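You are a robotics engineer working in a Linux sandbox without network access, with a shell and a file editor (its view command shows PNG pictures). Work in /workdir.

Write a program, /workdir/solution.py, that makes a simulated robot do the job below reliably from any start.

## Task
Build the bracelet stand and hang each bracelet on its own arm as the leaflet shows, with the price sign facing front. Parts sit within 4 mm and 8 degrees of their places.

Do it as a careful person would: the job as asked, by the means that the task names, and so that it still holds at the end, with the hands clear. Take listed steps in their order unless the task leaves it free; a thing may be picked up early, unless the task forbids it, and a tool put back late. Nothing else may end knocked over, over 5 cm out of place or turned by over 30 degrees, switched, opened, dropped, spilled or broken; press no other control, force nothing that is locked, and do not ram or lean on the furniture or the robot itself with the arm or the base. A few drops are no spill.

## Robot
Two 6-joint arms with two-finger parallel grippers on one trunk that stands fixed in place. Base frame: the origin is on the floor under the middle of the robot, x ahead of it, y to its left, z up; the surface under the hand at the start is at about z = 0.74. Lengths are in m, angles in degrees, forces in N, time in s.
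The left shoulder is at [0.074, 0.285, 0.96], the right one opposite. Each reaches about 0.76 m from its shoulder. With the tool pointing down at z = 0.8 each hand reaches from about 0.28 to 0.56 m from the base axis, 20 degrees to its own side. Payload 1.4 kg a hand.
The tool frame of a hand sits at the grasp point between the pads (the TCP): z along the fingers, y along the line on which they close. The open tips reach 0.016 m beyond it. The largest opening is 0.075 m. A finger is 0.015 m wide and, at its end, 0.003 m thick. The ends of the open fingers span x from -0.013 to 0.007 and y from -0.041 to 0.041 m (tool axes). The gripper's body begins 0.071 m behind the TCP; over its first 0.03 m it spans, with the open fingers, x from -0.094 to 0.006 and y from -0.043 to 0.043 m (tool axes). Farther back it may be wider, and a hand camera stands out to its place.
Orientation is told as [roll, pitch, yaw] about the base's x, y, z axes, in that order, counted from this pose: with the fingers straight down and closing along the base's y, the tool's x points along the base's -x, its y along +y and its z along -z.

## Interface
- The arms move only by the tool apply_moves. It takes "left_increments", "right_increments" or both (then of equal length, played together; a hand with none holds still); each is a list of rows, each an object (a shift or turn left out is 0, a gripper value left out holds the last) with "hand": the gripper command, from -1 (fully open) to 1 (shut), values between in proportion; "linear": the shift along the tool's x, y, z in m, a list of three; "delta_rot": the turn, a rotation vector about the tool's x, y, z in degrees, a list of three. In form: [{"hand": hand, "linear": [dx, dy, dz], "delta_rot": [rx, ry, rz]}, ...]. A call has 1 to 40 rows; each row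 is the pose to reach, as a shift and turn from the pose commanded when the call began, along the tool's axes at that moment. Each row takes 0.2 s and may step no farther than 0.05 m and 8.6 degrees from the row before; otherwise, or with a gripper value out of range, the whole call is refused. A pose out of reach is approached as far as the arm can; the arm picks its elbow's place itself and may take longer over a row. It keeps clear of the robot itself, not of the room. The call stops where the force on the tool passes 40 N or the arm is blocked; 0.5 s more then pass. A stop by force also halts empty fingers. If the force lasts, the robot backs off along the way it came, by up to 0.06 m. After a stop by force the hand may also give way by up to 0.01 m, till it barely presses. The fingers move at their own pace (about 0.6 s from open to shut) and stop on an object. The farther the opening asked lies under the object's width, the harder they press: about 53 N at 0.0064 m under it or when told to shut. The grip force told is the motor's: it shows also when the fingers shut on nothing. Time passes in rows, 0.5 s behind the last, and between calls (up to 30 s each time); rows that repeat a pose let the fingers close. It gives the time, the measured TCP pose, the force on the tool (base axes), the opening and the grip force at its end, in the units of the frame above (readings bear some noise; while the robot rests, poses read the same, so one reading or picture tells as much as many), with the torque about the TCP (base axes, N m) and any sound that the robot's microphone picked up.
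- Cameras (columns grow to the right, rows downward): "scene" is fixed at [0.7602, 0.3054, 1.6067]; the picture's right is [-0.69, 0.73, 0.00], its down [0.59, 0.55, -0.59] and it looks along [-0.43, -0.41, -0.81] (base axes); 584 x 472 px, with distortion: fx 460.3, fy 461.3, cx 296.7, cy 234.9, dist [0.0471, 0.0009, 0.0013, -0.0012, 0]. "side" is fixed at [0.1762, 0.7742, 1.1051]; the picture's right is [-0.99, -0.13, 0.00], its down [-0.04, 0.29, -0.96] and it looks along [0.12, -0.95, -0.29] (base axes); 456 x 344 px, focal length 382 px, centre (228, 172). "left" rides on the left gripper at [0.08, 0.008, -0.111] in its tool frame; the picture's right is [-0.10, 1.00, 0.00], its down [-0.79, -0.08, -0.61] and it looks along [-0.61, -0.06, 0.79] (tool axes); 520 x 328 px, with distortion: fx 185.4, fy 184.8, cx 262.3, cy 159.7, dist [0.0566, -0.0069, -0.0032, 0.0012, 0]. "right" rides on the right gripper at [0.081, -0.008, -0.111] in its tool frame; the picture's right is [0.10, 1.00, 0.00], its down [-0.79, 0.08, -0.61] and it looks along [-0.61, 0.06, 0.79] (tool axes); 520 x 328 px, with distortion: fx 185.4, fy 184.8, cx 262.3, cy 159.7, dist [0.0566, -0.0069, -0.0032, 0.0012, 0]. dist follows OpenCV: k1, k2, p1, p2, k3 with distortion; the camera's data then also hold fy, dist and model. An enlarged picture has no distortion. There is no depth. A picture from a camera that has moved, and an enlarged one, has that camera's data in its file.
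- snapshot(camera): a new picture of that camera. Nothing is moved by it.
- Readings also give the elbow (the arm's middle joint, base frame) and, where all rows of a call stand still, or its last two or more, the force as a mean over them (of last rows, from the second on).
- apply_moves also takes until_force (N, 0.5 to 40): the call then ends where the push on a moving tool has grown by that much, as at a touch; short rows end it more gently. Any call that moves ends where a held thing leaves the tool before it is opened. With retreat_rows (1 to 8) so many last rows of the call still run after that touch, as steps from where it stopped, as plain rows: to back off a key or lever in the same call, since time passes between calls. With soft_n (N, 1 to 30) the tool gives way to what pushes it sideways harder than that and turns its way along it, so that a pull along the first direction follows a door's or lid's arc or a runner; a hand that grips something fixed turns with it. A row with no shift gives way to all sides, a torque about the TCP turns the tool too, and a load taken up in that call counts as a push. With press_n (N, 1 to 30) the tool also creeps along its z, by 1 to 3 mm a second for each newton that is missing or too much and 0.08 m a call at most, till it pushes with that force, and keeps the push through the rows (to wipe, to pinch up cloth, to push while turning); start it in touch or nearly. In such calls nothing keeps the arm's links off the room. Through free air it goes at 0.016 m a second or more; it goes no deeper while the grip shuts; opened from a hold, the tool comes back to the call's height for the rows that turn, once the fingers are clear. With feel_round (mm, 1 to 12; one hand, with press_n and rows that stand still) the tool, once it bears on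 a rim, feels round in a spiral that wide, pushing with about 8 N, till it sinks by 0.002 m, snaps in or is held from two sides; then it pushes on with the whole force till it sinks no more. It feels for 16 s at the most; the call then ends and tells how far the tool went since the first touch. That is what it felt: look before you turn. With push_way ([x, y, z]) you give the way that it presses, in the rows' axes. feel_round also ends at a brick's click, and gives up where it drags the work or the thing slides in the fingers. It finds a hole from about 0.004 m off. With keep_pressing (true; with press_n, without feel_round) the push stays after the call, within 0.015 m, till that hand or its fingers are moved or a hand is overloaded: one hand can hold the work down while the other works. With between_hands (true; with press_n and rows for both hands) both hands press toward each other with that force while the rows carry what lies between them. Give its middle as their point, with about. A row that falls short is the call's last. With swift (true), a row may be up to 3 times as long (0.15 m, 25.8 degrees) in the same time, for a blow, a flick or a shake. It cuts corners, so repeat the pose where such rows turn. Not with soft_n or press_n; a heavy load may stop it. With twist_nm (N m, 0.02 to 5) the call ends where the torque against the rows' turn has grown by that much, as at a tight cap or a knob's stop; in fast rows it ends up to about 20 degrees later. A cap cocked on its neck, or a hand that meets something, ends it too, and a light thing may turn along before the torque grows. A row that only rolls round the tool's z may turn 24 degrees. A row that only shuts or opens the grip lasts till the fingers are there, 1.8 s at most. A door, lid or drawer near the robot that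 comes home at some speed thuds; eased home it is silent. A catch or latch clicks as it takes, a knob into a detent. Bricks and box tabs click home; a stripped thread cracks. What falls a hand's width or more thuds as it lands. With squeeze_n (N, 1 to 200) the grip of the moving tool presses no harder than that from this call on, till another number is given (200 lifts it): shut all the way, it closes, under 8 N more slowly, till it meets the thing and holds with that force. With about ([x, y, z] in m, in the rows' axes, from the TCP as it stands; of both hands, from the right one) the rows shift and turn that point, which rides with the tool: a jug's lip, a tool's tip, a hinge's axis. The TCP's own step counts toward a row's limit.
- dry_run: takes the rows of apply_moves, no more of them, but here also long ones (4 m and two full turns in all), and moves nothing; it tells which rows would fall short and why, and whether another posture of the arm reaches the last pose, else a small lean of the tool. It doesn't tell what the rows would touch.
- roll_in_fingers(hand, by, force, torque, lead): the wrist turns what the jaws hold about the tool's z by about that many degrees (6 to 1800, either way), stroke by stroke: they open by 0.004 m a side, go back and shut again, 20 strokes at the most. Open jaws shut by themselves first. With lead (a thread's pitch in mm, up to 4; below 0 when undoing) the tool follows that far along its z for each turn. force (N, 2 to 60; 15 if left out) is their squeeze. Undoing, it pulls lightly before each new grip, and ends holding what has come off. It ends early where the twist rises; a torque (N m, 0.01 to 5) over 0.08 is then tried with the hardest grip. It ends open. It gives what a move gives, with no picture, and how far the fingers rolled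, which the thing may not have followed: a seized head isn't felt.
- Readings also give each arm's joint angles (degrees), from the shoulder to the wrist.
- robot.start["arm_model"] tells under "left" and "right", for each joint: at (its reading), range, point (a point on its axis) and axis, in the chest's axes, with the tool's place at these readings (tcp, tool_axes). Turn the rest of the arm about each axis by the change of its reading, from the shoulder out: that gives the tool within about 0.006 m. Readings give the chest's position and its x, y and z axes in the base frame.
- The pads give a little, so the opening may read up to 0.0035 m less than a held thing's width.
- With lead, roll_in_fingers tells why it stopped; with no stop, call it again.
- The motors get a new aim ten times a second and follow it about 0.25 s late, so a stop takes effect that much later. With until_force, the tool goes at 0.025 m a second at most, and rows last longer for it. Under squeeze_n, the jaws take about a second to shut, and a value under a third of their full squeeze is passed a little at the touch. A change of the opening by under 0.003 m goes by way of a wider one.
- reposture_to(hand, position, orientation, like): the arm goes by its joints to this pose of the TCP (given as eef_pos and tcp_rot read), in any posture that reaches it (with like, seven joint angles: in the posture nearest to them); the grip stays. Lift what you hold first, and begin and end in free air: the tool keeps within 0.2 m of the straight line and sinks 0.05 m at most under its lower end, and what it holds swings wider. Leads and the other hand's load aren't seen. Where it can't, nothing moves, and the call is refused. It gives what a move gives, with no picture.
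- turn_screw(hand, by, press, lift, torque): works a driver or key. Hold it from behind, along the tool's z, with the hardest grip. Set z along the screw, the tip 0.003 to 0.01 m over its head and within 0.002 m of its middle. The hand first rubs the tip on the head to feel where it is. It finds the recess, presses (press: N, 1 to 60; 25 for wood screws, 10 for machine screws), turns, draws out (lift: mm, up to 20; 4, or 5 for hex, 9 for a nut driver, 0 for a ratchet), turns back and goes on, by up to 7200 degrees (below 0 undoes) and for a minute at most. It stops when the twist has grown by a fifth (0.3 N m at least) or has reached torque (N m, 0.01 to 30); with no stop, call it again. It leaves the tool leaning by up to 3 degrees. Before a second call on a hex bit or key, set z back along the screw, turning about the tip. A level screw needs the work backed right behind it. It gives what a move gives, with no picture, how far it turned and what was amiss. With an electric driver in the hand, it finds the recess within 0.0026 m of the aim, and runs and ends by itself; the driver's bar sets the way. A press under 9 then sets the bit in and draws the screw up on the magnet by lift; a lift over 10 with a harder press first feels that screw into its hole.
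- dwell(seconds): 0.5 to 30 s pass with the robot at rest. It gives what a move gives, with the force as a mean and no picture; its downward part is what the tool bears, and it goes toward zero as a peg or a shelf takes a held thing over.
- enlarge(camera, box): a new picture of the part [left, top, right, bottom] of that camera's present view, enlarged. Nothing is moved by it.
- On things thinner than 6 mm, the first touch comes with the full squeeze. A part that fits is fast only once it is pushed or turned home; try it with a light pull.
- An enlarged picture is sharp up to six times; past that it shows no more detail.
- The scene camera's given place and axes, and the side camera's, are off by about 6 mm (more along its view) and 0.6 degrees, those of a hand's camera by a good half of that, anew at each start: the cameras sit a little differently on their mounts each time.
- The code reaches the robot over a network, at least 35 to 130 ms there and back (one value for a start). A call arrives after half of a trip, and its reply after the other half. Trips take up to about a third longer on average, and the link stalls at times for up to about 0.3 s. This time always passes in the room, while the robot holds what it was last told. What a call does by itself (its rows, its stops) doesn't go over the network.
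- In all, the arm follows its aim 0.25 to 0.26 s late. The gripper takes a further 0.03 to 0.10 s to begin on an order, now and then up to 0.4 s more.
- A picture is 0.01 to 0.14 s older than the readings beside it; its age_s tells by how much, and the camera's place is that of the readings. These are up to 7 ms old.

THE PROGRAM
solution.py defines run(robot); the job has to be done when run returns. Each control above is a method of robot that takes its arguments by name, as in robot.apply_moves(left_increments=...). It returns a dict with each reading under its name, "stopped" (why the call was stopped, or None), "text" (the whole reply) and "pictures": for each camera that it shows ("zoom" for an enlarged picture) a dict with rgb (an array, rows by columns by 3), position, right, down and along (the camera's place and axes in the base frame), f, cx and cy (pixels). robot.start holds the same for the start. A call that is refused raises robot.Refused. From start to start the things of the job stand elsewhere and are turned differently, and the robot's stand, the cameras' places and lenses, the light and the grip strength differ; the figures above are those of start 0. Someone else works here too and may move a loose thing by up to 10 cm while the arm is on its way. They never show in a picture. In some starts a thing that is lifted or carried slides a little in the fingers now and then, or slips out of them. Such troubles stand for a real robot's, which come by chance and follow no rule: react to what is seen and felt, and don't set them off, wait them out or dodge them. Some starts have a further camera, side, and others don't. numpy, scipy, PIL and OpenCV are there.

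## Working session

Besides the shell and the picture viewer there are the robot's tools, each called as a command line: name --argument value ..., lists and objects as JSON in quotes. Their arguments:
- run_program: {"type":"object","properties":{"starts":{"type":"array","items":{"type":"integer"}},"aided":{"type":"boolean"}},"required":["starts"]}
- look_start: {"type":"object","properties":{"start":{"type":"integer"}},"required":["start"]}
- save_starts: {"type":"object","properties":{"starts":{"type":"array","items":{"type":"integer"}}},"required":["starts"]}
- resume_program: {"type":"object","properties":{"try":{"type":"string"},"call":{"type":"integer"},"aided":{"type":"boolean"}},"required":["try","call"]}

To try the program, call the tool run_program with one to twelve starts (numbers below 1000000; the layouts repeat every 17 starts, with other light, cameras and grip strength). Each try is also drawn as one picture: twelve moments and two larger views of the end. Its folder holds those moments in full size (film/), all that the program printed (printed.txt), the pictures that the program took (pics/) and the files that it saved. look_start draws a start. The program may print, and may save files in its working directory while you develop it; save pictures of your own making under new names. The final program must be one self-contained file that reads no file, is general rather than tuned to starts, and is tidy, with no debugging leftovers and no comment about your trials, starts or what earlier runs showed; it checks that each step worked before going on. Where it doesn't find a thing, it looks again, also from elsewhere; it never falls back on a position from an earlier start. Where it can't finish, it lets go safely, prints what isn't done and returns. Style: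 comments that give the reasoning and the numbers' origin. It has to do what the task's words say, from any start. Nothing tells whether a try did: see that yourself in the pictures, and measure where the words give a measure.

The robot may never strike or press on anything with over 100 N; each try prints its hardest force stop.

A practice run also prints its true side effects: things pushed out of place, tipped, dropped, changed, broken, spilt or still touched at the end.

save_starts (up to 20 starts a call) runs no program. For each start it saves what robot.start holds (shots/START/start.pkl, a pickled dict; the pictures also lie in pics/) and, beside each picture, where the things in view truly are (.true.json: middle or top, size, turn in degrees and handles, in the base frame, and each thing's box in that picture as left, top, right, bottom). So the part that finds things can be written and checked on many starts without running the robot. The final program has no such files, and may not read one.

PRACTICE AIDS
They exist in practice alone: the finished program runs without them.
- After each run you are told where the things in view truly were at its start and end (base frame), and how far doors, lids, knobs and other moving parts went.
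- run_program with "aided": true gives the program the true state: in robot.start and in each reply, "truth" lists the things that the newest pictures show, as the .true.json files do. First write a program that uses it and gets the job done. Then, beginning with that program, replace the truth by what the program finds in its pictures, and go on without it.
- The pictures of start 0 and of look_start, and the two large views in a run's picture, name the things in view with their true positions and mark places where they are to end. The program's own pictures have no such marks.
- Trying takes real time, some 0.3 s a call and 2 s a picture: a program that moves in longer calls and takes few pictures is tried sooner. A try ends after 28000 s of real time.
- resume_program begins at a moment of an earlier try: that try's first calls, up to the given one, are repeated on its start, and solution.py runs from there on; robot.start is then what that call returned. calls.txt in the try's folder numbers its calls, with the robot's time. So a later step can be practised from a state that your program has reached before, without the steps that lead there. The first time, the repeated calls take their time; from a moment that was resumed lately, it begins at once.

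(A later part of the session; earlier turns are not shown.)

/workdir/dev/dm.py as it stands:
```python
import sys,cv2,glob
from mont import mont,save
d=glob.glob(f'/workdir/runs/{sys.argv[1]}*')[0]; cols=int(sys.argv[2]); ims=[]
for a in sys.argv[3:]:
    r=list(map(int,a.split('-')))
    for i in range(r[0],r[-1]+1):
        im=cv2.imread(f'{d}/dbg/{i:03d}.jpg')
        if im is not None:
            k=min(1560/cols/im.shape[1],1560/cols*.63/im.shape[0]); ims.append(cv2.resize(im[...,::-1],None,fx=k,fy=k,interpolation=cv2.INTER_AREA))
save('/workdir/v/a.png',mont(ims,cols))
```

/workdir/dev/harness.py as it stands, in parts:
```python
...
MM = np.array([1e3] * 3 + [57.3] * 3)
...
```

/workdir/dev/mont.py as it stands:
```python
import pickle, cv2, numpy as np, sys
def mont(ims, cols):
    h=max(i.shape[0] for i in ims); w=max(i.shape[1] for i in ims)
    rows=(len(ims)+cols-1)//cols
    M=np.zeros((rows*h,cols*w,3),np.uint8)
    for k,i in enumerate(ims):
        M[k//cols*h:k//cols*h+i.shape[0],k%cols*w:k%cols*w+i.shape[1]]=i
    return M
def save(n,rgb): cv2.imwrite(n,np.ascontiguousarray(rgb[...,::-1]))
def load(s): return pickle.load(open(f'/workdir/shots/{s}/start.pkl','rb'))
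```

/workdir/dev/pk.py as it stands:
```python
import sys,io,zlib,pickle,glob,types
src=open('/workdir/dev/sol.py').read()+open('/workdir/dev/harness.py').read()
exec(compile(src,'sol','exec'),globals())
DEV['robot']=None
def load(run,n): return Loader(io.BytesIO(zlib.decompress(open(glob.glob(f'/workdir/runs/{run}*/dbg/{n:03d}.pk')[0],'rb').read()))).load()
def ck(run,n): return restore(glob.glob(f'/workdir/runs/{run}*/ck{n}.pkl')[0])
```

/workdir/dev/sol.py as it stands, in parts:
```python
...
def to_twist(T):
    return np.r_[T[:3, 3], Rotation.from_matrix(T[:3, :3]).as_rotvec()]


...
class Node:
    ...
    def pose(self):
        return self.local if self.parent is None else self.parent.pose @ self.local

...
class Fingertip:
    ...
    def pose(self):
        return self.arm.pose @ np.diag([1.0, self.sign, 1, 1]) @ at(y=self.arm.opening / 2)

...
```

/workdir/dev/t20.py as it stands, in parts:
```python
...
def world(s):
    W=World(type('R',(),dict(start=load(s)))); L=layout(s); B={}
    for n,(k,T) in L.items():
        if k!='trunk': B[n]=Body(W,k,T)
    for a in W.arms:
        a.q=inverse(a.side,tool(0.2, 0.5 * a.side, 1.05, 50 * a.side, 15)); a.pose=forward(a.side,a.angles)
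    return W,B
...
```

run_program --starts '[0,3,4,9]'

```text
start 0: the program ran to its end; ended at 3108 s after 1740 calls; force stops 0; side effects: w stand post tall is still touched; picture: runs/026_start0/film.png
truly, at the start (base frame, m): stand base middle [0.278, -0.158, 0.753], turned -104.0 degrees; short post middle [0.593, -0.492, 0.785], turned 150.0 degrees; linen bracelet bar middle [0.361, 0.088, 0.756], turned -60.0 degrees; medium post middle [0.394, -0.343, 0.818], turned -91.0 degrees; linen bracelet bar middle [0.381, 0.259, 0.756], turned -1.0 degrees; tall post middle [0.39, -0.483, 0.846], turned -91.0 degrees; linen bracelet bar middle [0.498, -0.082, 0.756], turned 93.0 degrees; red stone bracelet middle [0.231, -0.444, 0.786], turned -91.0 degrees; orange stone bracelet middle [0.228, 0.093, 0.786], turned -77.0 degrees; green stone bracelet middle [0.215, 0.146, 0.786], turned -77.0 degrees; black stone bracelet middle [0.232, -0.334, 0.786], turned -91.0 degrees; blue stone bracelet middle [0.232, -0.389, 0.786], turned -91.0 degrees; pink stone bracelet middle [0.241, 0.037, 0.786], turned -77.0 degrees; bracelet price sign middle [0.325, -0.372, 0.779], turned -91.0 degrees; ring cone middle [0.336, -0.548, 0.776], turned 177.0 degrees; bracelet holder middle [0.228, 0.091, 0.754], turned -77.0 degrees
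truly, at the end (base frame, m): stand base middle [0.278, -0.158, 0.753], turned -104.0 degrees; short post middle [0.593, -0.492, 0.785], turned 150.0 degrees; linen bracelet bar middle [0.361, 0.088, 0.756], turned -60.0 degrees; medium post middle [0.425, -0.261, 0.818], turned 51.0 degrees; linen bracelet bar middle [0.381, 0.259, 0.756], turned -1.0 degrees; tall post middle [0.379, -0.193, 0.879], turned -14.0 degrees; linen bracelet bar middle [0.494, -0.076, 0.756], turned 65.0 degrees; red stone bracelet middle [0.226, -0.447, 0.786], turned -82.0 degrees; orange stone bracelet middle [0.228, 0.093, 0.786], turned -77.0 degrees; green stone bracelet middle [0.215, 0.146, 0.786], turned -77.0 degrees; black stone bracelet middle [0.21, -0.339, 0.786], turned -82.0 degrees; blue stone bracelet middle [0.218, -0.393, 0.786], turned -82.0 degrees; pink stone bracelet middle [0.241, 0.037, 0.786], turned -77.0 degrees; bracelet price sign middle [0.498, -0.279, 0.779], turned 52.0 degrees; ring cone middle [0.336, -0.549, 0.776], turned 177.0 degrees; parts block middle [0.498, -0.222, 0.752], turned 52.0 degrees
[c82 p21 the tall post is not in its place] [c144 p35 the tall post is not in its place] [c205 p48 the tall post is not in its place] [c472 p106 the tall post does not enter its joint] [c723 p181 the tall post does not enter its joint] [c1074 p330 the tall post does not enter its joint] [c1476 p488 the tall post does not enter its joint] | calls 1740 cpu 159

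start 3: the program ran to its end; ended at 3959 s after 1490 calls; force stops 0; side effects: none; picture: runs/026_start3/film.png
truly, at the start (base frame, m): stand base middle [0.349, -0.124, 0.753], turned -96.0 degrees; short post middle [0.666, -0.324, 0.785], turned -137.0 degrees; linen bracelet bar middle [0.399, 0.131, 0.756], turned -90.0 degrees; medium post middle [0.469, -0.301, 0.818], turned -97.0 degrees; linen bracelet bar middle [0.451, 0.212, 0.756], turned 92.0 degrees; tall post middle [0.451, -0.44, 0.846], turned -97.0 degrees; linen bracelet bar middle [0.517, 0.218, 0.756], turned -88.0 degrees; red stone bracelet middle [0.258, -0.402, 0.786], turned -87.0 degrees; orange stone bracelet middle [0.268, 0.095, 0.786], turned -80.0 degrees; green stone bracelet middle [0.259, 0.149, 0.786], turned -80.0 degrees; black stone bracelet middle [0.253, -0.292, 0.786], turned -87.0 degrees; blue stone bracelet middle [0.255, -0.347, 0.786], turned -87.0 degrees; pink stone bracelet middle [0.278, 0.038, 0.786], turned -80.0 degrees; bracelet price sign middle [0.398, -0.322, 0.779], turned -97.0 degrees; ring cone middle [0.595, -0.289, 0.776], turned -142.0 degrees; bracelet holder middle [0.268, 0.094, 0.754], turned -80.0 degrees
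truly, at the end (base frame, m): stand base middle [0.349, -0.124, 0.753], turned -96.0 degrees; short post middle [0.304, -0.119, 0.793], turned -96.0 degrees; linen bracelet bar middle [0.304, -0.12, 0.836], turned -96.0 degrees; medium post middle [0.378, -0.127, 0.82], turned -96.0 degrees; linen bracelet bar middle [0.378, -0.127, 0.891], turned 84.0 degrees; tall post middle [0.453, -0.134, 0.848], turned -96.0 degrees; linen bracelet bar middle [0.453, -0.134, 0.946], turned -96.0 degrees; red stone bracelet middle [0.309, -0.072, 0.824], turned -94.0 degrees; orange stone bracelet middle [0.299, -0.171, 0.824], turned -95.0 degrees; green stone bracelet middle [0.384, -0.074, 0.879], turned -95.0 degrees; black stone bracelet middle [0.373, -0.178, 0.879], turned -97.0 degrees; blue stone bracelet middle [0.458, -0.086, 0.934], turned -96.0 degrees; pink stone bracelet middle [0.448, -0.186, 0.934], turned -94.0 degrees; bracelet price sign middle [0.246, -0.068, 0.781], turned -96.0 degrees; ring cone middle [0.236, -0.168, 0.79], turned -56.0 degrees; bracelet holder middle [0.255, -0.349, 0.754], turned -87.0 degrees
tall:86 medium:34 short:33 bar:117 [c319 p83 the bar is not in its place] bar:43 bar:50 cone:56 sign:111 pink:23 blue:25 black:22 green:22 orange:26 red:31 [c800 p235 no grasp brings the short post to its place] [c800 p235 no grasp brings the short post to its place] [c858 p248 no grasp brings the short post to its place] [c914 p258 no grasp brings the orange to its place] [c953 p261 no grasp brings the short post to its place] [c1001 p267 no grasp brings the short post to its place] orange:24 [c1089 p290 the right arm would meet the robot's body] red:29 [c1162 p307 no grasp brings the short post to its place] [c1162 p307 no grasp brings the short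 post to its place] [c1218 p319 no grasp brings the short post to its place] [c1275 p331 no grasp brings the short post to its place] [c1330 p343 no grasp brings the short post to its place] [c1389 p355 no grasp brings the short post to its place] [c1440 p364 no grasp brings the short post to its place] | calls 1490 cpu 440

start 4: the program ran to its end; ended at 2609 s after 1114 calls; force stops 0; side effects: none; picture: runs/026_start4/film.png
truly, at the start (base frame, m): stand base middle [0.373, -0.04, 0.753], turned -98.0 degrees; short post middle [0.592, -0.12, 0.785], turned 94.0 degrees; linen bracelet bar middle [0.423, 0.193, 0.756], turned -88.0 degrees; medium post middle [0.553, -0.271, 0.818], turned -103.0 degrees; linen bracelet bar middle [0.492, 0.222, 0.756], turned -82.0 degrees; tall post middle [0.521, -0.407, 0.846], turned -103.0 degrees; linen bracelet bar middle [0.591, 0.087, 0.756], turned -88.0 degrees; red stone bracelet middle [0.336, -0.367, 0.786], turned -68.0 degrees; orange stone bracelet middle [0.319, 0.223, 0.786], turned -70.0 degrees; green stone bracelet middle [0.3, 0.275, 0.786], turned -70.0 degrees; black stone bracelet middle [0.294, -0.265, 0.786], turned -68.0 degrees; blue stone bracelet middle [0.315, -0.316, 0.786], turned -68.0 degrees; pink stone bracelet middle [0.338, 0.169, 0.786], turned -70.0 degrees; bracelet price sign middle [0.48, -0.284, 0.779], turned -103.0 degrees; ring cone middle [0.64, -0.279, 0.776], turned 77.0 degrees; bracelet holder middle [0.319, 0.222, 0.754], turned -70.0 degrees
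truly, at the end (base frame, m): stand base middle [0.373, -0.04, 0.753], turned -98.0 degrees; short post middle [0.328, -0.034, 0.793], turned 82.0 degrees; linen bracelet bar middle [0.328, -0.033, 0.836], turned -98.0 degrees; medium post middle [0.402, -0.045, 0.82], turned -98.0 degrees; linen bracelet bar middle [0.402, -0.045, 0.891], turned -97.0 degrees; tall post middle [0.477, -0.055, 0.848], turned -99.0 degrees; linen bracelet bar middle [0.477, -0.055, 0.946], turned -99.0 degrees; red stone bracelet middle [0.336, 0.021, 0.824], turned -98.0 degrees; orange stone bracelet middle [0.32, -0.095, 0.824], turned -96.0 degrees; green stone bracelet middle [0.409, 0.011, 0.879], turned -99.0 degrees; black stone bracelet middle [0.396, -0.101, 0.879], turned -101.0 degrees; blue stone bracelet middle [0.485, -0.006, 0.934], turned -99.0 degrees; pink stone bracelet middle [0.469, -0.104, 0.934], turned -99.0 degrees; bracelet price sign middle [0.272, 0.02, 0.781], turned -98.0 degrees; ring cone middle [0.258, -0.078, 0.79], turned 112.0 degrees; bracelet holder middle [0.315, 0.23, 0.754], turned -75.0 degrees
tall:66 medium:37 short:70 bar:45 bar:48 bar:77 cone:62 sign:108 pink:24 blue:24 [c627 p224 the right arm would meet the robot's body] green:27 orange:27 red:32 [c774 p269 no grasp brings the short post to its place] [c774 p269 no grasp brings the short post to its place] [c838 p281 no grasp brings the short post to its place] [c900 p293 no grasp brings the short post to its place] [c960 p305 no grasp brings the short post to its place] [c991 p305 the right arm would meet the robot's body] [c1057 p316 no grasp brings the short post to its place] | calls 1114 cpu 244

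start 9: the program ran to its end; ended at 2529 s after 1229 calls; force stops 0; side effects: none; picture: runs/026_start9/film.png
truly, at the start (base frame, m): stand base middle [0.388, -0.011, 0.753], turned -79.0 degrees; short post middle [0.426, -0.277, 0.785], turned 124.0 degrees; linen bracelet bar middle [0.426, 0.267, 0.756], turned -93.0 degrees; medium post middle [0.604, -0.212, 0.818], turned -108.0 degrees; linen bracelet bar middle [0.497, 0.271, 0.756], turned -101.0 degrees; tall post middle [0.561, -0.345, 0.846], turned -108.0 degrees; linen bracelet bar middle [0.591, 0.128, 0.756], turned 79.0 degrees; red stone bracelet middle [0.307, -0.32, 0.786], turned -69.0 degrees; orange stone bracelet middle [0.331, 0.227, 0.786], turned -96.0 degrees; green stone bracelet middle [0.337, 0.282, 0.786], turned -96.0 degrees; black stone bracelet middle [0.267, -0.217, 0.786], turned -69.0 degrees; blue stone bracelet middle [0.287, -0.269, 0.786], turned -69.0 degrees; pink stone bracelet middle [0.325, 0.17, 0.786], turned -96.0 degrees; bracelet price sign middle [0.53, -0.219, 0.779], turned -108.0 degrees; ring cone middle [0.394, -0.374, 0.776], turned -26.0 degrees; bracelet holder middle [0.331, 0.226, 0.754], turned -96.0 degrees
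truly, at the end (base frame, m): stand base middle [0.388, -0.011, 0.753], turned -79.0 degrees; short post middle [0.395, -0.235, 0.752], turned -142.0 degrees; linen bracelet bar middle [0.426, 0.267, 0.756], turned -93.0 degrees; medium post middle [0.373, -0.025, 0.844], turned -47.0 degrees; linen bracelet bar middle [0.497, 0.271, 0.756], turned -101.0 degrees; tall post middle [0.491, 0.009, 0.848], turned 101.0 degrees; linen bracelet bar middle [0.591, 0.128, 0.756], turned 79.0 degrees; red stone bracelet middle [0.307, -0.32, 0.786], turned -69.0 degrees; orange stone bracelet middle [0.331, 0.227, 0.786], turned -96.0 degrees; green stone bracelet middle [0.337, 0.282, 0.786], turned -96.0 degrees; black stone bracelet middle [0.267, -0.217, 0.786], turned -69.0 degrees; blue stone bracelet middle [0.287, -0.269, 0.786], turned -69.0 degrees; pink stone bracelet middle [0.325, 0.17, 0.786], turned -96.0 degrees; bracelet price sign middle [0.348, -0.091, 0.805], turned -46.0 degrees; ring cone middle [0.394, -0.374, 0.776], turned -26.0 degrees; bracelet holder middle [0.331, 0.226, 0.754], turned -96.0 degrees
[c633 p142 the tall post does not enter its joint] [c730 p180 right arm: pose out of reach] tall:152 [c918 p234 no grasp brings the medium post to its place] [c919 p234 no grasp brings the medium post to its place] [c970 p243 no grasp brings the medium post to its place] [c1026 p255 the medium post is not in its place] [c1076 p264 no grasp brings the medium post to its place] [c1125 p273 no grasp brings the medium post to its place] [c1174 p282 no grasp brings the medium post to its place] | calls 1229 cpu 162
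```

```bash
cd /workdir; sed -n 1,150p runs/026_start9/log.txt | cut -c1-170
```

```text
  >> 18 dry_run ['every row is in reach']
  >> 33 dry_run ['every row is in reach']
   seek base 0.97 [389.1 -11.  740. ]
   seek rack 0.89 [ 583.1 -283.3  739.9]
   seek tall post 0.85 [ 562.3 -347.1  746.1]
   seek medium post 0.82 [ 604.6 -213.6  745.9]
   seek leaflet 0.83 [672.  270.4 740. ]
   seek carton 0.96 [ 819.  -435.4  739.9]
   seek bar 1 0.97 [499.7 269.3 756.5]
   seek bar 2 0.97 [429.3 264.8 756.5]
   seek bar 3 0.95 [593.2 125.9 756.5]
   seek pink 0.86 [327.8 168.1 785.9]
   seek blue 0.76 [ 285.9 -269.3  786. ]
   seek black 0.83 [ 268.2 -216.4  786.2]
   seek green 0.86 [339.1 281.4 786. ]
   seek orange 0.84 [333.5 227.7 786.1]
   seek red 0.85 [ 306.2 -321.5  785.5]
   seek sign 0.83 [ 531.1 -224.1  753.8]
   seek short post 0.85 [ 427.3 -279.1  740. ]
   seek cone 0.00 [744. 164. 740.]
go_and_see c37 t92 cpu9 left cone
  p1 c39 left f191  
   closer cone 0.00 [744. 164. 740.]
go_and_see c39 t108 cpu10 left cone
  p2 c41 left f191  
   closer cone 0.00 [744. 164. 740.]
go_and_see c41 t112 cpu11 left cone
  p3 c43 left f191  
   closer cone 0.91 [ 394.9 -375.6  740. ]
checkpoint 43 t 116.7
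pick c43 t117 cpu11 right cost 0.2 at [ 69.2  -0.  142.2] tall post
  p4 c46 right f191 tall post True 0.96/0.81/79 moved 8.9/8.9 +1/1
  p5 c48 right f278 tall post True 0.89/0.69/226 moved 5.6/1.2 
  slide c49 miss [-0.9 -0.6 -1.7] 0.2 deg Fz -1 w 38.0 
  p6 c50 right f254 tall post True 0.91/0.81/160 moved 0.5/0.2 
  slide c51 miss [ 0.3 -0.3  1.7] 0.2 deg Fz -1 w 38.0 
  slide c53 miss [-5.7 -0.8 -7.2] 1.0 deg Fz -2 w 23.2 kg 1.60
  p7 c54 right f231 tall post True 0.91/0.75/149 moved 1.3/0.5 
plug c54 t146 cpu12 right cost 0.1 at [ 71.   -0.3 144.3] tall post
  p8 c57 right f235 tall post True 0.92/0.83/150 moved 0.5/0.3 
  p9 c58 right f191 base True 0.65/0.30/103 moved 6.3/0.8; tall post True 0.96/0.87/123 moved 0.1/0.1 +1/1
   strut [  0.3 -40.6 329.1] [ 0.  -0.3]
  p10 c60 right f1133 tall post True 0.99/0.97/229 moved 1.6/0.5; base True 0.74/0.28/153 moved 2.3/0.3 
  p11 c61 scene f3000 tall post True 0.96/0.89/208 moved 3.4/0.3; base True 0.74/0.25/239 moved 1.0/0.2 
   doubt 0.28
   offset [ 0.6  7.9 42.5]
    nudge [  47. -219.  684. -487.    0.    0.] [  47. -326.  612. -420.    3.    1.]
    nudge [ -0. 160. -26.   0.   0.   0.] [ -3.  30. -46.   2.  -6.  -6.]
    nudge [ -0. 130.  20.   0.   0.   0.] [-5.  1.  1. -1.  2.  5.]
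    nudge [ -0. 130.  20.   0.   0.   0.] [ -1.   9. -17.   3.  13.  -2.]
    nudge [ -0. 121.  28.   0.   0.   0.] [ 6. -0.  8. -8. -2. -4.]
    nudge [ -0. 122.  28.   0.   0.   0.] [ 4. -9. 15. -6.  2.  3.]
    nudge [ -0. 130.  13.   0.   0.   0.] [  4.   6. -11.   6.   2.   4.]
    nudge [ -0. 124.  16.   0.   0.   0.] [ -2. -12.  24. -22.   3.  -4.]
    nudge [ -0. 124.  23.   0.   0.   0.] [ 2.  4. -8.  4.  1.  2.]
    nudge [ -0. 120.  23.   0.   0.   0.] [ -4.   1.  -1.  -5. -11.  -4.]
    nudge [ -0. 118.  25.   0.   0.   0.] [ -2. -13.  27. -24.   3.  -4.]
    nudge [ -0. 111.  42.   0.   0.   0.] [  7.  19. -37.  20.   3.   7.]
    nudge [-0. 93. 71.  0.  0.  0.] [-2.  0.  2. -3. -1. -1.]
    nudge [-0. 93. 71.  0.  0.  0.] [ 0.  5. -9.  4.  0.  0.]
    nudge [-0. 94. 76.  0.  0.  0.] [ -0. -13.  25. -22.   4.  -2.]
  p12 c77 right f1147 tall post True 0.99/0.98/238 moved 1.1/0.1; base False 0.00/0.00/0 moved 1.0/0.0 
  p13 c78 right f231 tall post True 0.97/0.87/157 moved 0.9/0.2 
  p14 c79 right f191 base False 0.00/0.00/0 moved 0.0/0.0 +1/2
  p15 c80 scene f1584 base True 0.86/0.62/297 moved 0.9/0.3 
  p16 c81 right f1147 tall post True 0.97/0.93/240 moved 0.7/0.2; base False 0.00/0.00/0 moved 0.2/0.0 
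  p17 c82 scene f2970 tall post True 0.98/0.93/207 moved 1.3/0.3; base True 0.79/0.41/269 moved 0.2/0.0 
go_and_see c82 t187 cpu15 left tall post base
  p18 c84 left f191  +1/3
  p19 c85 left f801 tall post False 0.00/0.00/0 moved 0.0/0.0; base False 0.00/0.00/0 moved 0.0/0.0 
go_and_see c85 t196 cpu16 left tall post base
  p20 c87 left f191  +1/3
  p21 c88 left f940 tall post False 0.00/0.00/0 moved 0.0/0.0; base False 0.00/0.00/0 moved 0.0/0.0 
   doubt 0.87
   offset [-5.5 11.4 43.4]
    nudge [ 0. 97. 82.  0.  0.  0.] [ 2. -1.  7. -5.  1.  1.]
    nudge [ 0. 97. 82.  0.  0.  0.] [ 2.  4. -8.  4.  1.  2.]
    nudge [ 0. 88. 83.  0.  0.  0.] [  1.  -6.  13. -16.   5.  -1.]
    nudge [ 0. 86. 83.  0.  0.  0.] [-7.  2. -3. -0. -3. -6.]
    nudge [ 0. 86. 83.  0.  0.  0.] [-5.  0.  4. -3.  2.  5.]
    nudge [ 0. 83. 88.  0.  0.  0.] [ -2. -10.  23. -23.   3.  -4.]
    nudge [ 0. 73. 97.  0.  0.  0.] [ 5.  4. -9.  6.  2.  5.]
    nudge [ 0. 73. 98.  0.  0.  0.] [  5.  -3.   4. -11.   2.  -7.]
    nudge [  0.  69. 106.   0.   0.   0.] [-2.  3. -9.  7.  4.  7.]
    nudge [  8.  70. 118.   0.   0.   0.] [  6. -12.  24. -22.   2.  -6.]
    nudge [  9.  65. 117.   0.   0.   0.] [  2.   5. -11.   6.   1.   2.]
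    nudge [  8.  65. 128.   0.   0.   0.] [  5.  -9.  18. -15.  11.  -6.]
    nudge [ -53.   58.  124.    0. -106.    0.] [-72.   3.  -7.   2. -99.  -1.]
    nudge [ 10.  60. 130.   0.   0.   0.] [21. -6. 10. -7. 19.  9.]
    nudge [  7.  58. 127.   0.   0.   0.] [  2. -13.  29. -24.   5.  -1.]
  p22 c104 right f1133 tall post True 0.98/0.96/239 moved 0.4/0.1; base True 1.00/1.00/137 moved 0.4/0.2 
  p23 c105 left f939 tall post False 0.00/0.00/0 moved 0.0/0.0; base False 0.00/0.00/0 moved 0.0/0.0 
  p24 c106 scene f2970 tall post True 0.99/0.97/204 moved 0.2/0.1; base True 0.78/0.40/258 moved 0.2/0.0 
   doubt 0.27
   offset [-6.2 13.3 42.5]
    nudge [  6.  54. 135.   0.   0.   0.] [  5. -13.  24. -21.   2.  -7.]
    nudge [  7.  51. 141.   0.   0.   0.] [  6. -31.  61. -47.  11.   1.]
    nudge [  8. 157. -59. 143.   0.   0.] [   1.   61. -108.   68.   -4.   -2.]
    nudge [  7.   0. 172.   0.   0.   0.] [  3. -72. 130. -88.  10.   4.]
    nudge [  8. 168. -81. 162.   0.   0.] [   4.  154. -208.   97.   21.    6.]
    nudge [ 16.  -0. 235.   0.   0.   0.] [   6.  -10.  187. -165.   26.   -0.]
    nudge [ 24.   0. -61. 230.   0.   0.] [ 10.  -9. -37.  33.  -5.  -3.]
    nudge [  7.   0. -24. 207.   0.   0.] [  4.  12. -73.  63.   6.  -5.]
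    nudge [ -51.    0.   50.  144. -101.    0.] [-68. -17.  54. -21. -61.   6.]
    nudge [ 31.   0.  -0. 165.   0.   0.] [ 30.   3. -13.   9.  22.  -1.]
    nudge [ 20.   0.  -0. 156.   0.   0.] [ 18.  -9.  15. -12.  35.  -4.]
    nudge [ 22.  46.  -0. 168.   0.   0.] [ 12.  13. -21.  16.  19.   4.]
    nudge [ -47.    0.    6.  153. -116.    0.] [-56.  -3.   4.  -6. -83.   3.]
    nudge [ 23.   0.   0. 159.   0.   0.] [ 36.   0. -12.  13.  52.  -4.]
    nudge [ 23.   0.  13. 146.   0.   0.] [ 24.   9. -18.  18.  42.   5.]
   lowered [-3.9 15.1 25.2]
   lowered [-4.2 15.9 25.4]
  p25 c125 right f1133 tall post True 0.88/0.62/241 moved 0.9/0.1; base True 1.00/1.00/109 moved 0.8/0.1 
  p26 c126 left f939 tall post False 0.00/0.00/0 moved 0.0/0.0; base False 0.00/0.00/0 moved 0.0/0.0 
  p27 c127 scene f2970 tall post True 0.96/0.83/205 moved 1.6/0.2; base True 0.78/0.41/254 moved 0.2/0.0 
   doubt 0.34
   offset [-4.3 18.5 33.5]
    nudge [ -46.    0.    0.  202. -165.    0.] [ -62.  -11.   13.   39. -130.   -8.]
    nudge [ 38.   0.   0. 157.   0.   0.] [39.  5. -8.  6. 53. -1.]
    nudge [ 36.   0.   0. 151.   0.   0.] [ 26.   3. -13.  12.  52.  -3.]
    nudge [ -42.    0.   14.  139. -140.    0.] [-46.  -7.   0.   6. -74.   4.]
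    nudge [ 37.   0.  13. 133.   0.   0.] [45. -5.  3.  1. 69.  3.]
    nudge [ -41.    0.   14.  132. -135.    0.] [-44.  -2.   6.  -5. -74.   5.]
    nudge [ 34.   0.  13. 137.   0.   0.] [ 48.   2. -10.   8.  70. -11.]
    nudge [ -44.    0.   16.  129. -132.    0.] [-51.  -0.   1.   3. -63.  10.]
    nudge [ 42.   0.  15. 126.   0.   0.] [56. -5. -0.  6. 74. -4.]
    nudge [ -49.    0.   16.  120. -144.    0.] [-59.   6.  -4.  -9. -85.   0.]
    nudge [ 39.   0.  17. 129.   0.   0.] [ 53.   5. -13.  19.  69.  -4.]
    nudge [ -43.    0.   32.  110. -128.    0.] [-49. -13.  22. -11. -76.   1.]
    nudge [ 31.   0.  16. 122.   0.   0.] [47. -2.  7. -8. 65. -4.]
    nudge [ -41.    0.   17.  129. -117.    0.] [-45.   0.   3.  -0. -65.   6.]
    nudge [ 29.   0.  14. 129.   0.   0.] [46. -3.  2.  1. 70.  4.]
  p28 c143 right f1133 tall post True 0.85/0.62/239 moved 0.3/0.1; base False 0.00/0.00/0 moved 0.2/0.0 
  p29 c144 right f227 tall post True 0.92/0.79/153 moved 1.0/0.1 
  p30 c145 right f191 base False 0.00/0.00/0 moved 0.1/0.0 +1/2
  p31 c146 scene f1593 base True 0.87/0.65/288 moved 0.3/0.1 
  p32 c147 right f1147 tall post True 0.78/0.62/240 moved 0.6/0.1; base False 0.00/0.00/0 moved 0.1/0.0 
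  p33 c148 left f939 tall post False 0.00/0.00/0 moved 0.0/0.0; base False 0.00/0.00/0 moved 0.0/0.0 
  p34 c149 scene f2970 tall post True 0.98/0.89/200 moved 0.7/0.2; base True 0.77/0.39/255 moved 0.1/0.0 
   doubt 0.42
   offset [-3.6 14.8 33.7]
    nudge [ -38.  -95.  210.    0. -131.    0.] [ -41. -137.  127.  -70.  -96.   -2.]
    nudge [ 17. 127. -71. 160.   0.   0.] [  43.   73. -163.  128.   34.    3.]
    nudge [ -0.   0. 153.   0.   0.   0.] [  -4.  -13.  133. -139.    7.   -8.]
    nudge [  0.  62. -40. 170.   0.   0.] [   6.   59. -128.   99.   17.    4.]
    nudge [ 13. -53. 205.   0.   0.   0.] [  18.  -97.  182. -128.   30.    5.]
    nudge [ -61.  103.  -93.  199. -122.    0.] [ -95.   66. -170.  129. -163.   -4.]
    nudge [  0.  -0. 193.   0.   0.   0.] [  -2.  -13.  213. -186.   30.   -8.]
    nudge [  10.    0. -137.  256.    0.    0.] [  29.    2. -157.  146.   31.    5.]
    nudge [ 19.   0.  19. 120.   0.   0.] [15.  5. 12. -5. 25. -2.]
```

View /workdir/runs/026_start9/film.png

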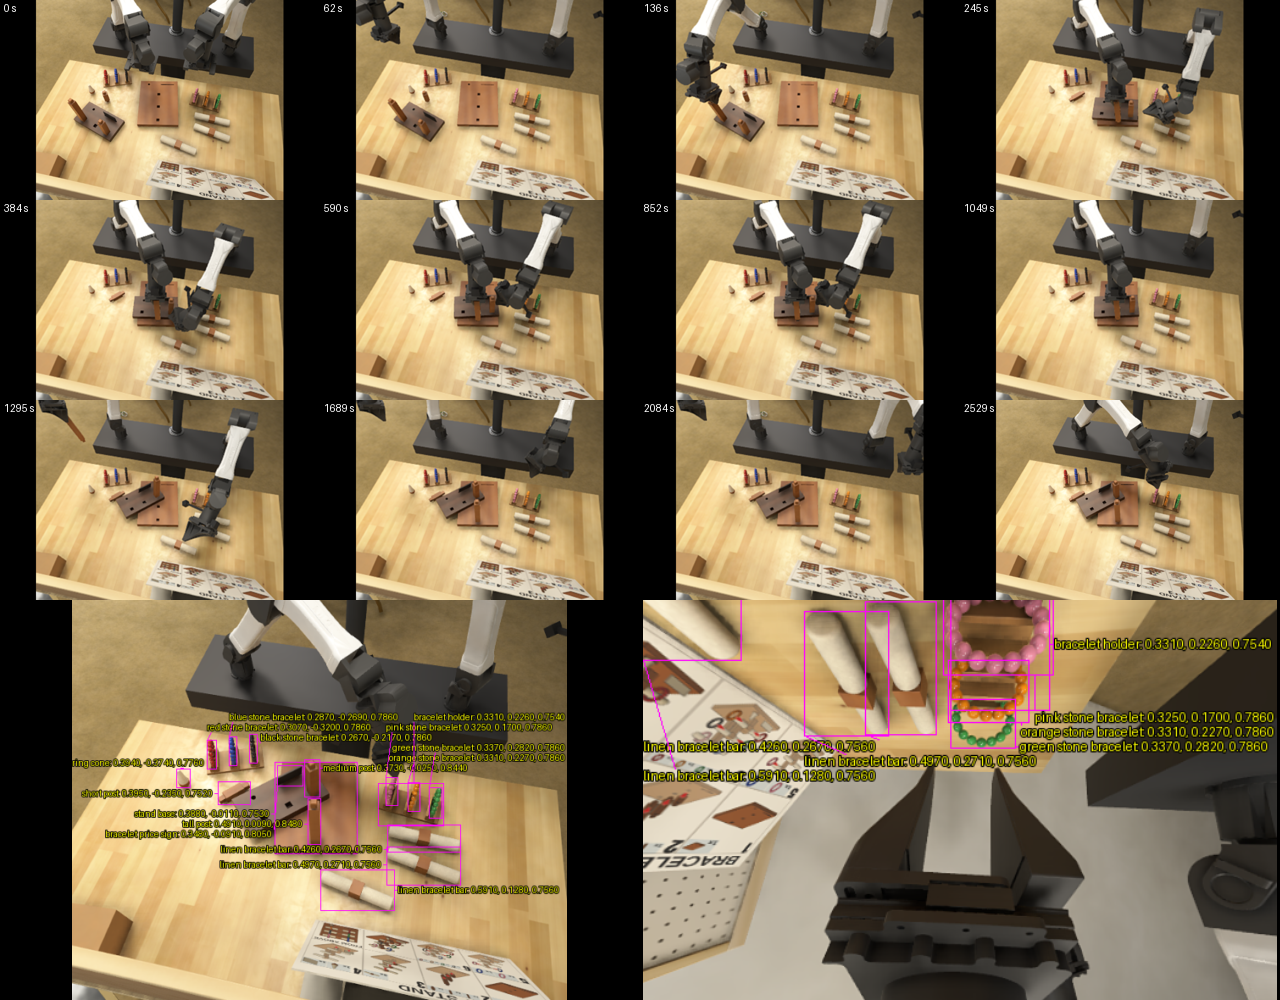

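```bash
cd /workdir/dev; python dm.py 026_start9 3 4-9; sed -n 1,75p ../runs/026_start0/log.txt | grep -v nudge | cut -c1-170; cat > t38.py <<'EOF'
from pk import *
job,=ck('026_start9',43)
for n in ('base','rack','tall post','medium post'):
    b=job.things[n]; print(n,b.pose[:3,3]*1e3,Rotation.from_matrix(b.pose[:3,:3]).as_euler('xyz',degrees=True),b.parent and b.parent.kind,to_twist(b.local)*MM)
for h in job.hands: print(h.bias,np.degrees(np.sqrt(np.diag(job.world.P)[h.index]))[:6])
EOF
python t38.py
```

```text
  >> 1 dry_run ['every row is in reach']
  >> 33 dry_run ['every row is in reach']
   seek base 0.89 [ 268.1 -160.   740. ]
   seek rack 0.88 [ 306.9 -419.9  739.9]
   seek tall post 0.71 [ 569.5 -504.5  740. ]
   seek medium post 0.43 [ 410.3 -682.6  740. ]
   seek leaflet 0.89 [545.8  72.1 740. ]
   seek carton 0.95 [ 696.7 -591.2  740. ]
   seek bar 1 0.93 [358.1  86.5 756.6]
   seek bar 2 0.96 [491.8 -87.8 756.4]
   seek bar 3 0.95 [383.1 253.8 756.4]
   seek pink 0.83 [238.9  35.7 786.1]
   seek blue 0.79 [ 217.9 -390.2  785.8]
   seek black 0.81 [ 216.7 -335.5  786.2]
   seek green 0.80 [215.2 146.7 786.1]
   seek orange 0.73 [221.6  97.9 785.5]
   seek red 0.87 [ 213.9 -446.   785.1]
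   seek sign 0.55 [587.3 -37.  740. ]
   seek short post 0.47 [ 313.6 -350.9  745.8]
   seek cone 0.33 [ 381.3 -359.4  751.8]
go_and_see c37 t91 cpu10 right tall post
  p1 c39 right f191  
   closer tall post 0.54 [ 575.9 -502.9  740. ]
go_and_see c39 t106 cpu11 right tall post
  p2 c41 right f191  
   closer tall post 0.48 [ 575.6 -503.2  740. ]
go_and_see c41 t112 cpu12 right tall post
  p3 c44 right f191  
   closer tall post 0.46 [ 575.6 -503.2  740. ]
go_and_see c44 t125 cpu14 right medium post
  p4 c46 right f191  
   closer medium post 0.19 [ 415.1 -682.6  740. ]
go_and_see c46 t135 cpu15 right medium post
  p5 c48 right f191  
   closer medium post 0.27 [ 415.1 -682.6  740. ]
go_and_see c48 t142 cpu16 right medium post
  p6 c50 right f191  
   closer medium post 0.30 [ 415.1 -682.6  740. ]
go_and_see c51 t157 cpu17 left orange
  p7 c53 left f191  +1/2
   closer orange 0.74 [226.6  87.4 785.9]
go_and_see c54 t173 cpu18 right sign
  p8 c56 right f191  +1/1
   closer sign 0.51 [587.2 -37.3 740. ]
go_and_see c56 t180 cpu18 right sign
  p9 c58 right f191  +1/1
   closer sign 0.43 [587.3 -37.1 740. ]
go_and_see c58 t185 cpu19 right sign
  p10 c60 right f191  +1/1
   closer sign 0.67 [557.8  72.  740. ]
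go_and_see c60 t190 cpu20 right short post
  p11 c62 right f191  +1/5
   closer short post 0.37 [ 312.8 -351.6  745.8]
go_and_see c62 t198 cpu21 right short post
  p12 c64 right f191  +1/5
   closer short post 0.37 [ 312.8 -351.7  745.8]
go_and_see c64 t202 cpu22 right short post
  p13 c66 right f191  +0/5
   closer short post 0.42 [ 312.8 -351.7  745.8]
go_and_see c66 t208 cpu23 right cone
  p14 c68 right f191  +0/3
   closer cone 0.25 [ 380.4 -360.1  751.8]
go_and_see c68 t212 cpu25 right cone
  p15 c70 right f191  +0/3
   closer cone 0.37 [ 380.4 -360.1  751.8]
go_and_see c70 t218 cpu26 right cone
  p16 c72 right f191  +1/3
   closer cone 0.34 [ 380.2 -359.9  751.8]
checkpoint 72 t 223.5
pick c72 t224 cpu27 right cost 0.8 at [100.9  -0.  123.4] tall post
  p17 c74 right f191 tall post False 0.00/0.00/0 moved 0.0/0.0 
  p18 c75 right f313 tall post False 0.00/0.00/0 moved 0.0/0.0 
  p19 c76 scene f1885 tall post False 0.00/0.00/0 moved 0.0/0.0 
go_and_see c76 t231 cpu28 left tall post
  p20 c79 left f191  
base [391.3 -12.7 740.1] [ -0.3  -0.  -79.3] None [391.3 -12.7 740.1  -0.3   0.2 -79.4]
rack [ 583.4 -284.2  740. ] [   0.1   -0.2 -108.3] None [ 583.4 -284.2  740.    -0.1   -0.2 -108.3]
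tall post [ 561.6 -349.5  746.3] [  -0.    -0.5 -109.2] rack [68.9 -0.1  6.1 -0.2 -0.3 -0.8]
medium post [ 605.3 -216.9  745.8] [   0.    -0.6 -108.2] rack [-70.7  -0.3   6.   -0.1  -0.4   0.2]
[-0.1  0.4 -1.3  0.1  0.4  0.6] [0.3 0.4 0.5 0.4 0.3 0.4]
[-0.1  0.  -0.8  0.7 -0.5  0.4] [0.3 0.4 0.5 0.4 0.3 0.4]
```

View /workdir/v/a.png

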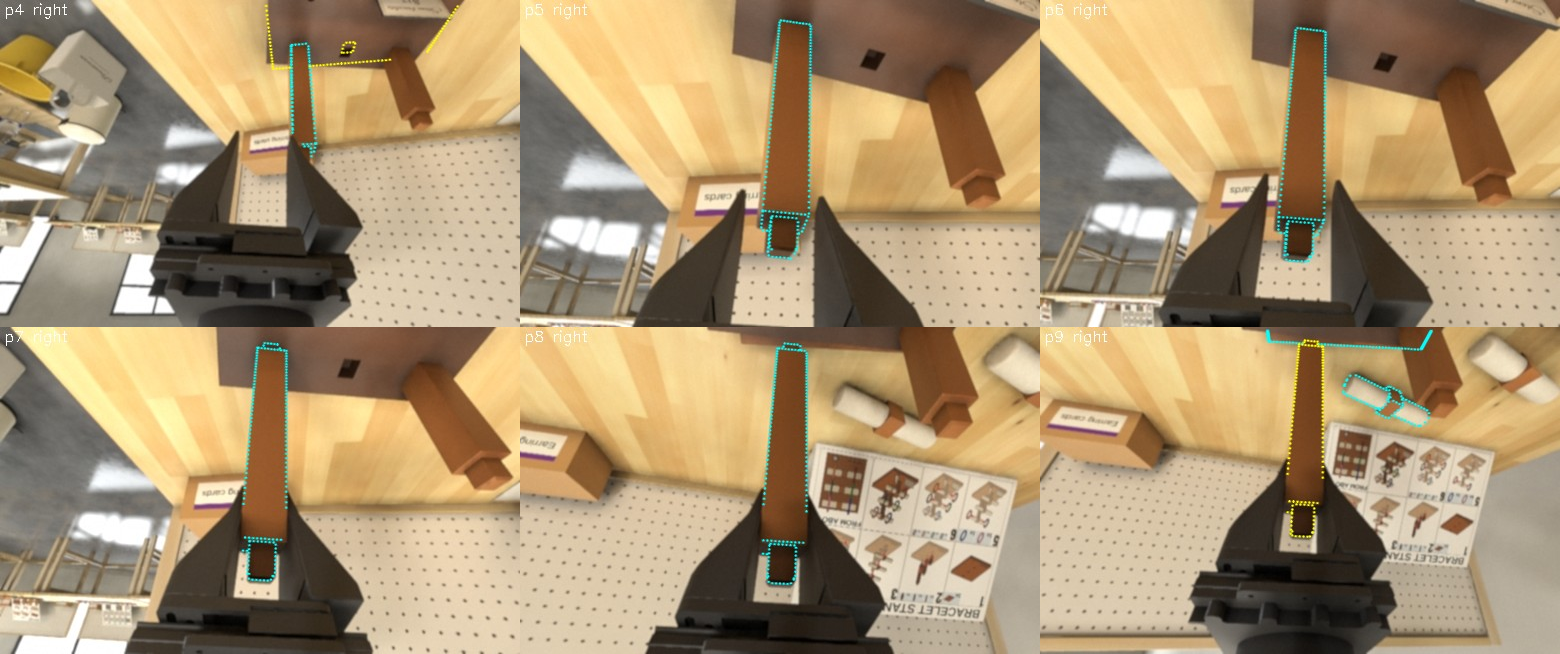

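```bash
cd /workdir; cat > dev/ins.py <<'EOF'
import sys,re,glob
for r in sys.argv[1:]:
  for d in sorted(glob.glob(f'/workdir/runs/{r}*')):
    print(d.split('/')[-1]); n=0; out=''
    for l in open(d+'/log.txt'):
        l=l.strip()
        if l.startswith('nudge'): n+=1; continue
        if n: out+=f' n{n}'; n=0
        v=[float(x) for x in re.findall(r'-?\d+\.\d*',l)]
        if l.startswith('plug'): out=l.split('] ')[-1]+':'
        elif l.startswith('lowered'): out+=' L(%.1f,%.1f,%.0f)'%tuple(v)
        elif l.startswith('pushed'): out+=' P%s(%.1f)'%(l.split()[1],v[-1])
        elif l.startswith('offset'): out+=' o' if v[2]>4 else ' o(%.1f)'%v[2]
        elif l.startswith('go_and'): out+=' G'
        elif l.startswith(('DONE','RECOVER')) and out.endswith((')','o')) and ':' in out: print(' ',out[:700]); out=''
EOF
python dev/ins.py 026_start3 026_start4; grep -A28 "^plug.*medium" runs/026_start4/log.txt | cut -c1-150
```

```text
026_start3
  tall post: o n5 o n3 o n14 L(0.5,-0.3,17) L(0.5,-0.3,17) o n3 o n15 o n11 L(-0.1,0.2,15) L(-0.1,0.3,14) P0(1.0) P4(0.9) o(0.2)
  medium post: o n6 o L(0.2,-0.9,16) L(0.4,-1.1,14) P0(0.1) G o(0.4)
  short post: o n1 o L(0.6,0.3,15) P0(0.3) G o(0.4)
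  bar: o n7 o n4 o n15 L(0.8,1.6,19) L(1.5,2.5,19) o n2 o n15 o n2 L(0.1,1.0,19) L(1.8,2.4,19) G o n5 o n9 o n3 L(-1.1,-0.5,10) P0(1.9) P4(1.6) P8(-2.0) o(0.8)
  bar: G o n4 o n2 o n3 L(-1.3,-2.1,11) P0(0.9) o(1.0)
  bar: G o n3 o n12 o L(-0.9,-0.1,15) L(-1.0,-0.3,15) P0(0.2) o(-0.0)
  cone: o n15 o n5 o n3 L(0.7,-0.9,8) P0(-0.5) G o(0.3)
  sign: G G o n7 o n15 o n9 L(0.1,0.0,9) L(0.1,0.0,9) G G o n4 o n15 o n11 L(-0.2,-0.0,10) L(0.0,-0.1,5) P0(0.1) o(-0.1)
026_start4
  tall post: G o n2 o n6 o L(0.5,-0.3,17) L(0.5,-0.3,17) o n7 o L(0.1,0.1,15) L(-0.1,0.3,15) o n4 o n3 o L(0.8,-0.9,14) P0(0.7) o(1.1)
  medium post: o n4 o L(-0.2,-0.5,16) L(0.5,-1.1,13) P0(-0.3) G G o(0.4)
  short post: o n7 o n1 o L(0.1,-0.5,16) L(0.1,-0.5,16) o n3 o L(-0.3,-0.3,17) L(-0.4,-0.3,17) o n2 o L(1.3,-0.5,16) L(1.3,-0.5,16) o n1 o n2 o L(0.5,-0.9,14) P0(-0.7) G G o(-0.5)
  bar: G o n4 o n5 o n2 L(-0.2,-0.3,10) P0(0.7) o(-0.1)
  bar: G o n4 o n4 o L(-0.7,-0.7,15) P0(0.1) G G o(0.1)
  bar: G G o n1 o n3 o L(-0.1,-0.4,16) L(-0.1,-0.4,16) G o n5 o n11 o n1 L(-0.5,-1.2,13) P0(0.6) G o(0.5)
  cone: G o n2 n1 o n5 n3 n2 n1 o n1 n1 n2 L(0.9,-0.5,8) P0(-0.4) o(0.1)
  sign: o n4 o n4 o L(-0.4,0.1,10) L(-0.6,-0.4,10) o n1 o n4 o n15 L(0.2,0.5,10) L(-0.0,0.6,10) o L(1.0,-0.1,7) L(0.8,-0.0,7) o n8 o n3 o n6 L(-0.6,-0.0,10) L(-0.6,-0.0,10) o n2 o n4 o L(0.6,-0.1,7) P0(0.6) o(0.2)
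plug c115 t252 cpu12 right cost 0.0 at [57.   0.8 76. ] medium post
  p30 c117 right f207 medium post True 0.99/0.94/104 moved 0.3/0.5 
  p31 c118 right f191 base True 1.00/1.00/281 moved 4.9/0.7; medium post True 1.00/1.00/98 moved 0.2/0.2 +1/1
   strut [ -1.2 -80.4 249.9] [-0.  -0.5]
  p32 c120 right f712 medium post True 0.99/0.98/148 moved 1.0/0.3; base True 0.95/0.89/64 moved 2.1/0.2 
  p33 c121 scene f2827 medium post True 0.92/0.84/185 moved 1.3/0.4; base True 0.93/0.56/238 moved 0.4/0.0 
   doubt 0.29
   offset [ 1.5  1.4 34.3]
    nudge [  33.   -0.  242. -406.    0.    0.] [  33.   -6.  242. -383.   -6.    1.]
    nudge [  0.  -0. -22.   0.   0.   0.] [  0.   1. -42.   9.  -2.   7.]
    nudge [ 0. -0. 20.  0.  0.  0.] [ -3.  -8.  67. -16.  -4. -13.]
    nudge [ -0.  -0. -47.   0.   0.   0.] [  7.   6. -49.   5.   8.  10.]
  p34 c126 right f686 medium post True 0.99/0.99/147 moved 0.3/0.1; base True 0.93/0.88/61 moved 0.2/0.0 
  p35 c127 scene f2799 medium post True 0.91/0.83/195 moved 0.3/0.2; base True 0.92/0.55/238 moved 0.3/0.0 
   doubt 0.24
   offset [-4.5  2.8 28.6]
   lowered [-0.2 -0.5 16.3]
   lowered [ 0.5 -1.1 13.4]
  slide c130 miss [0.8 0.3 1.7] 0.3 deg Fz -0 w 23.1 kg 0.62
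   pushed 0 [-0.2  0.2 -0.3]
  p36 c131 right f698 medium post True 1.00/1.00/98 moved 0.1/0.1; base None 0.00/0.00/0 moved 0.1/0.0 
  p37 c132 scene f2799 medium post True 0.94/0.87/143 moved 1.0/0.1; base True 0.93/0.60/216 moved 0.3/0.0 
go_and_see c132 t278 cpu13 left medium post base
  p38 c134 left f191  +3/3
  p39 c135 left f1062 medium post True 0.97/0.85/276 moved 1.4/0.8; base True 1.00/1.00/30 moved 1.4/0.4 
go_and_see c135 t285 cpu13 left medium post base
  p40 c137 left f191  +3/3
  p41 c138 left f852 medium post True 0.98/0.91/257 moved 0.3/0.3; base True 1.00/1.00/112 moved 0.4/0.2 
   doubt 0.32
```

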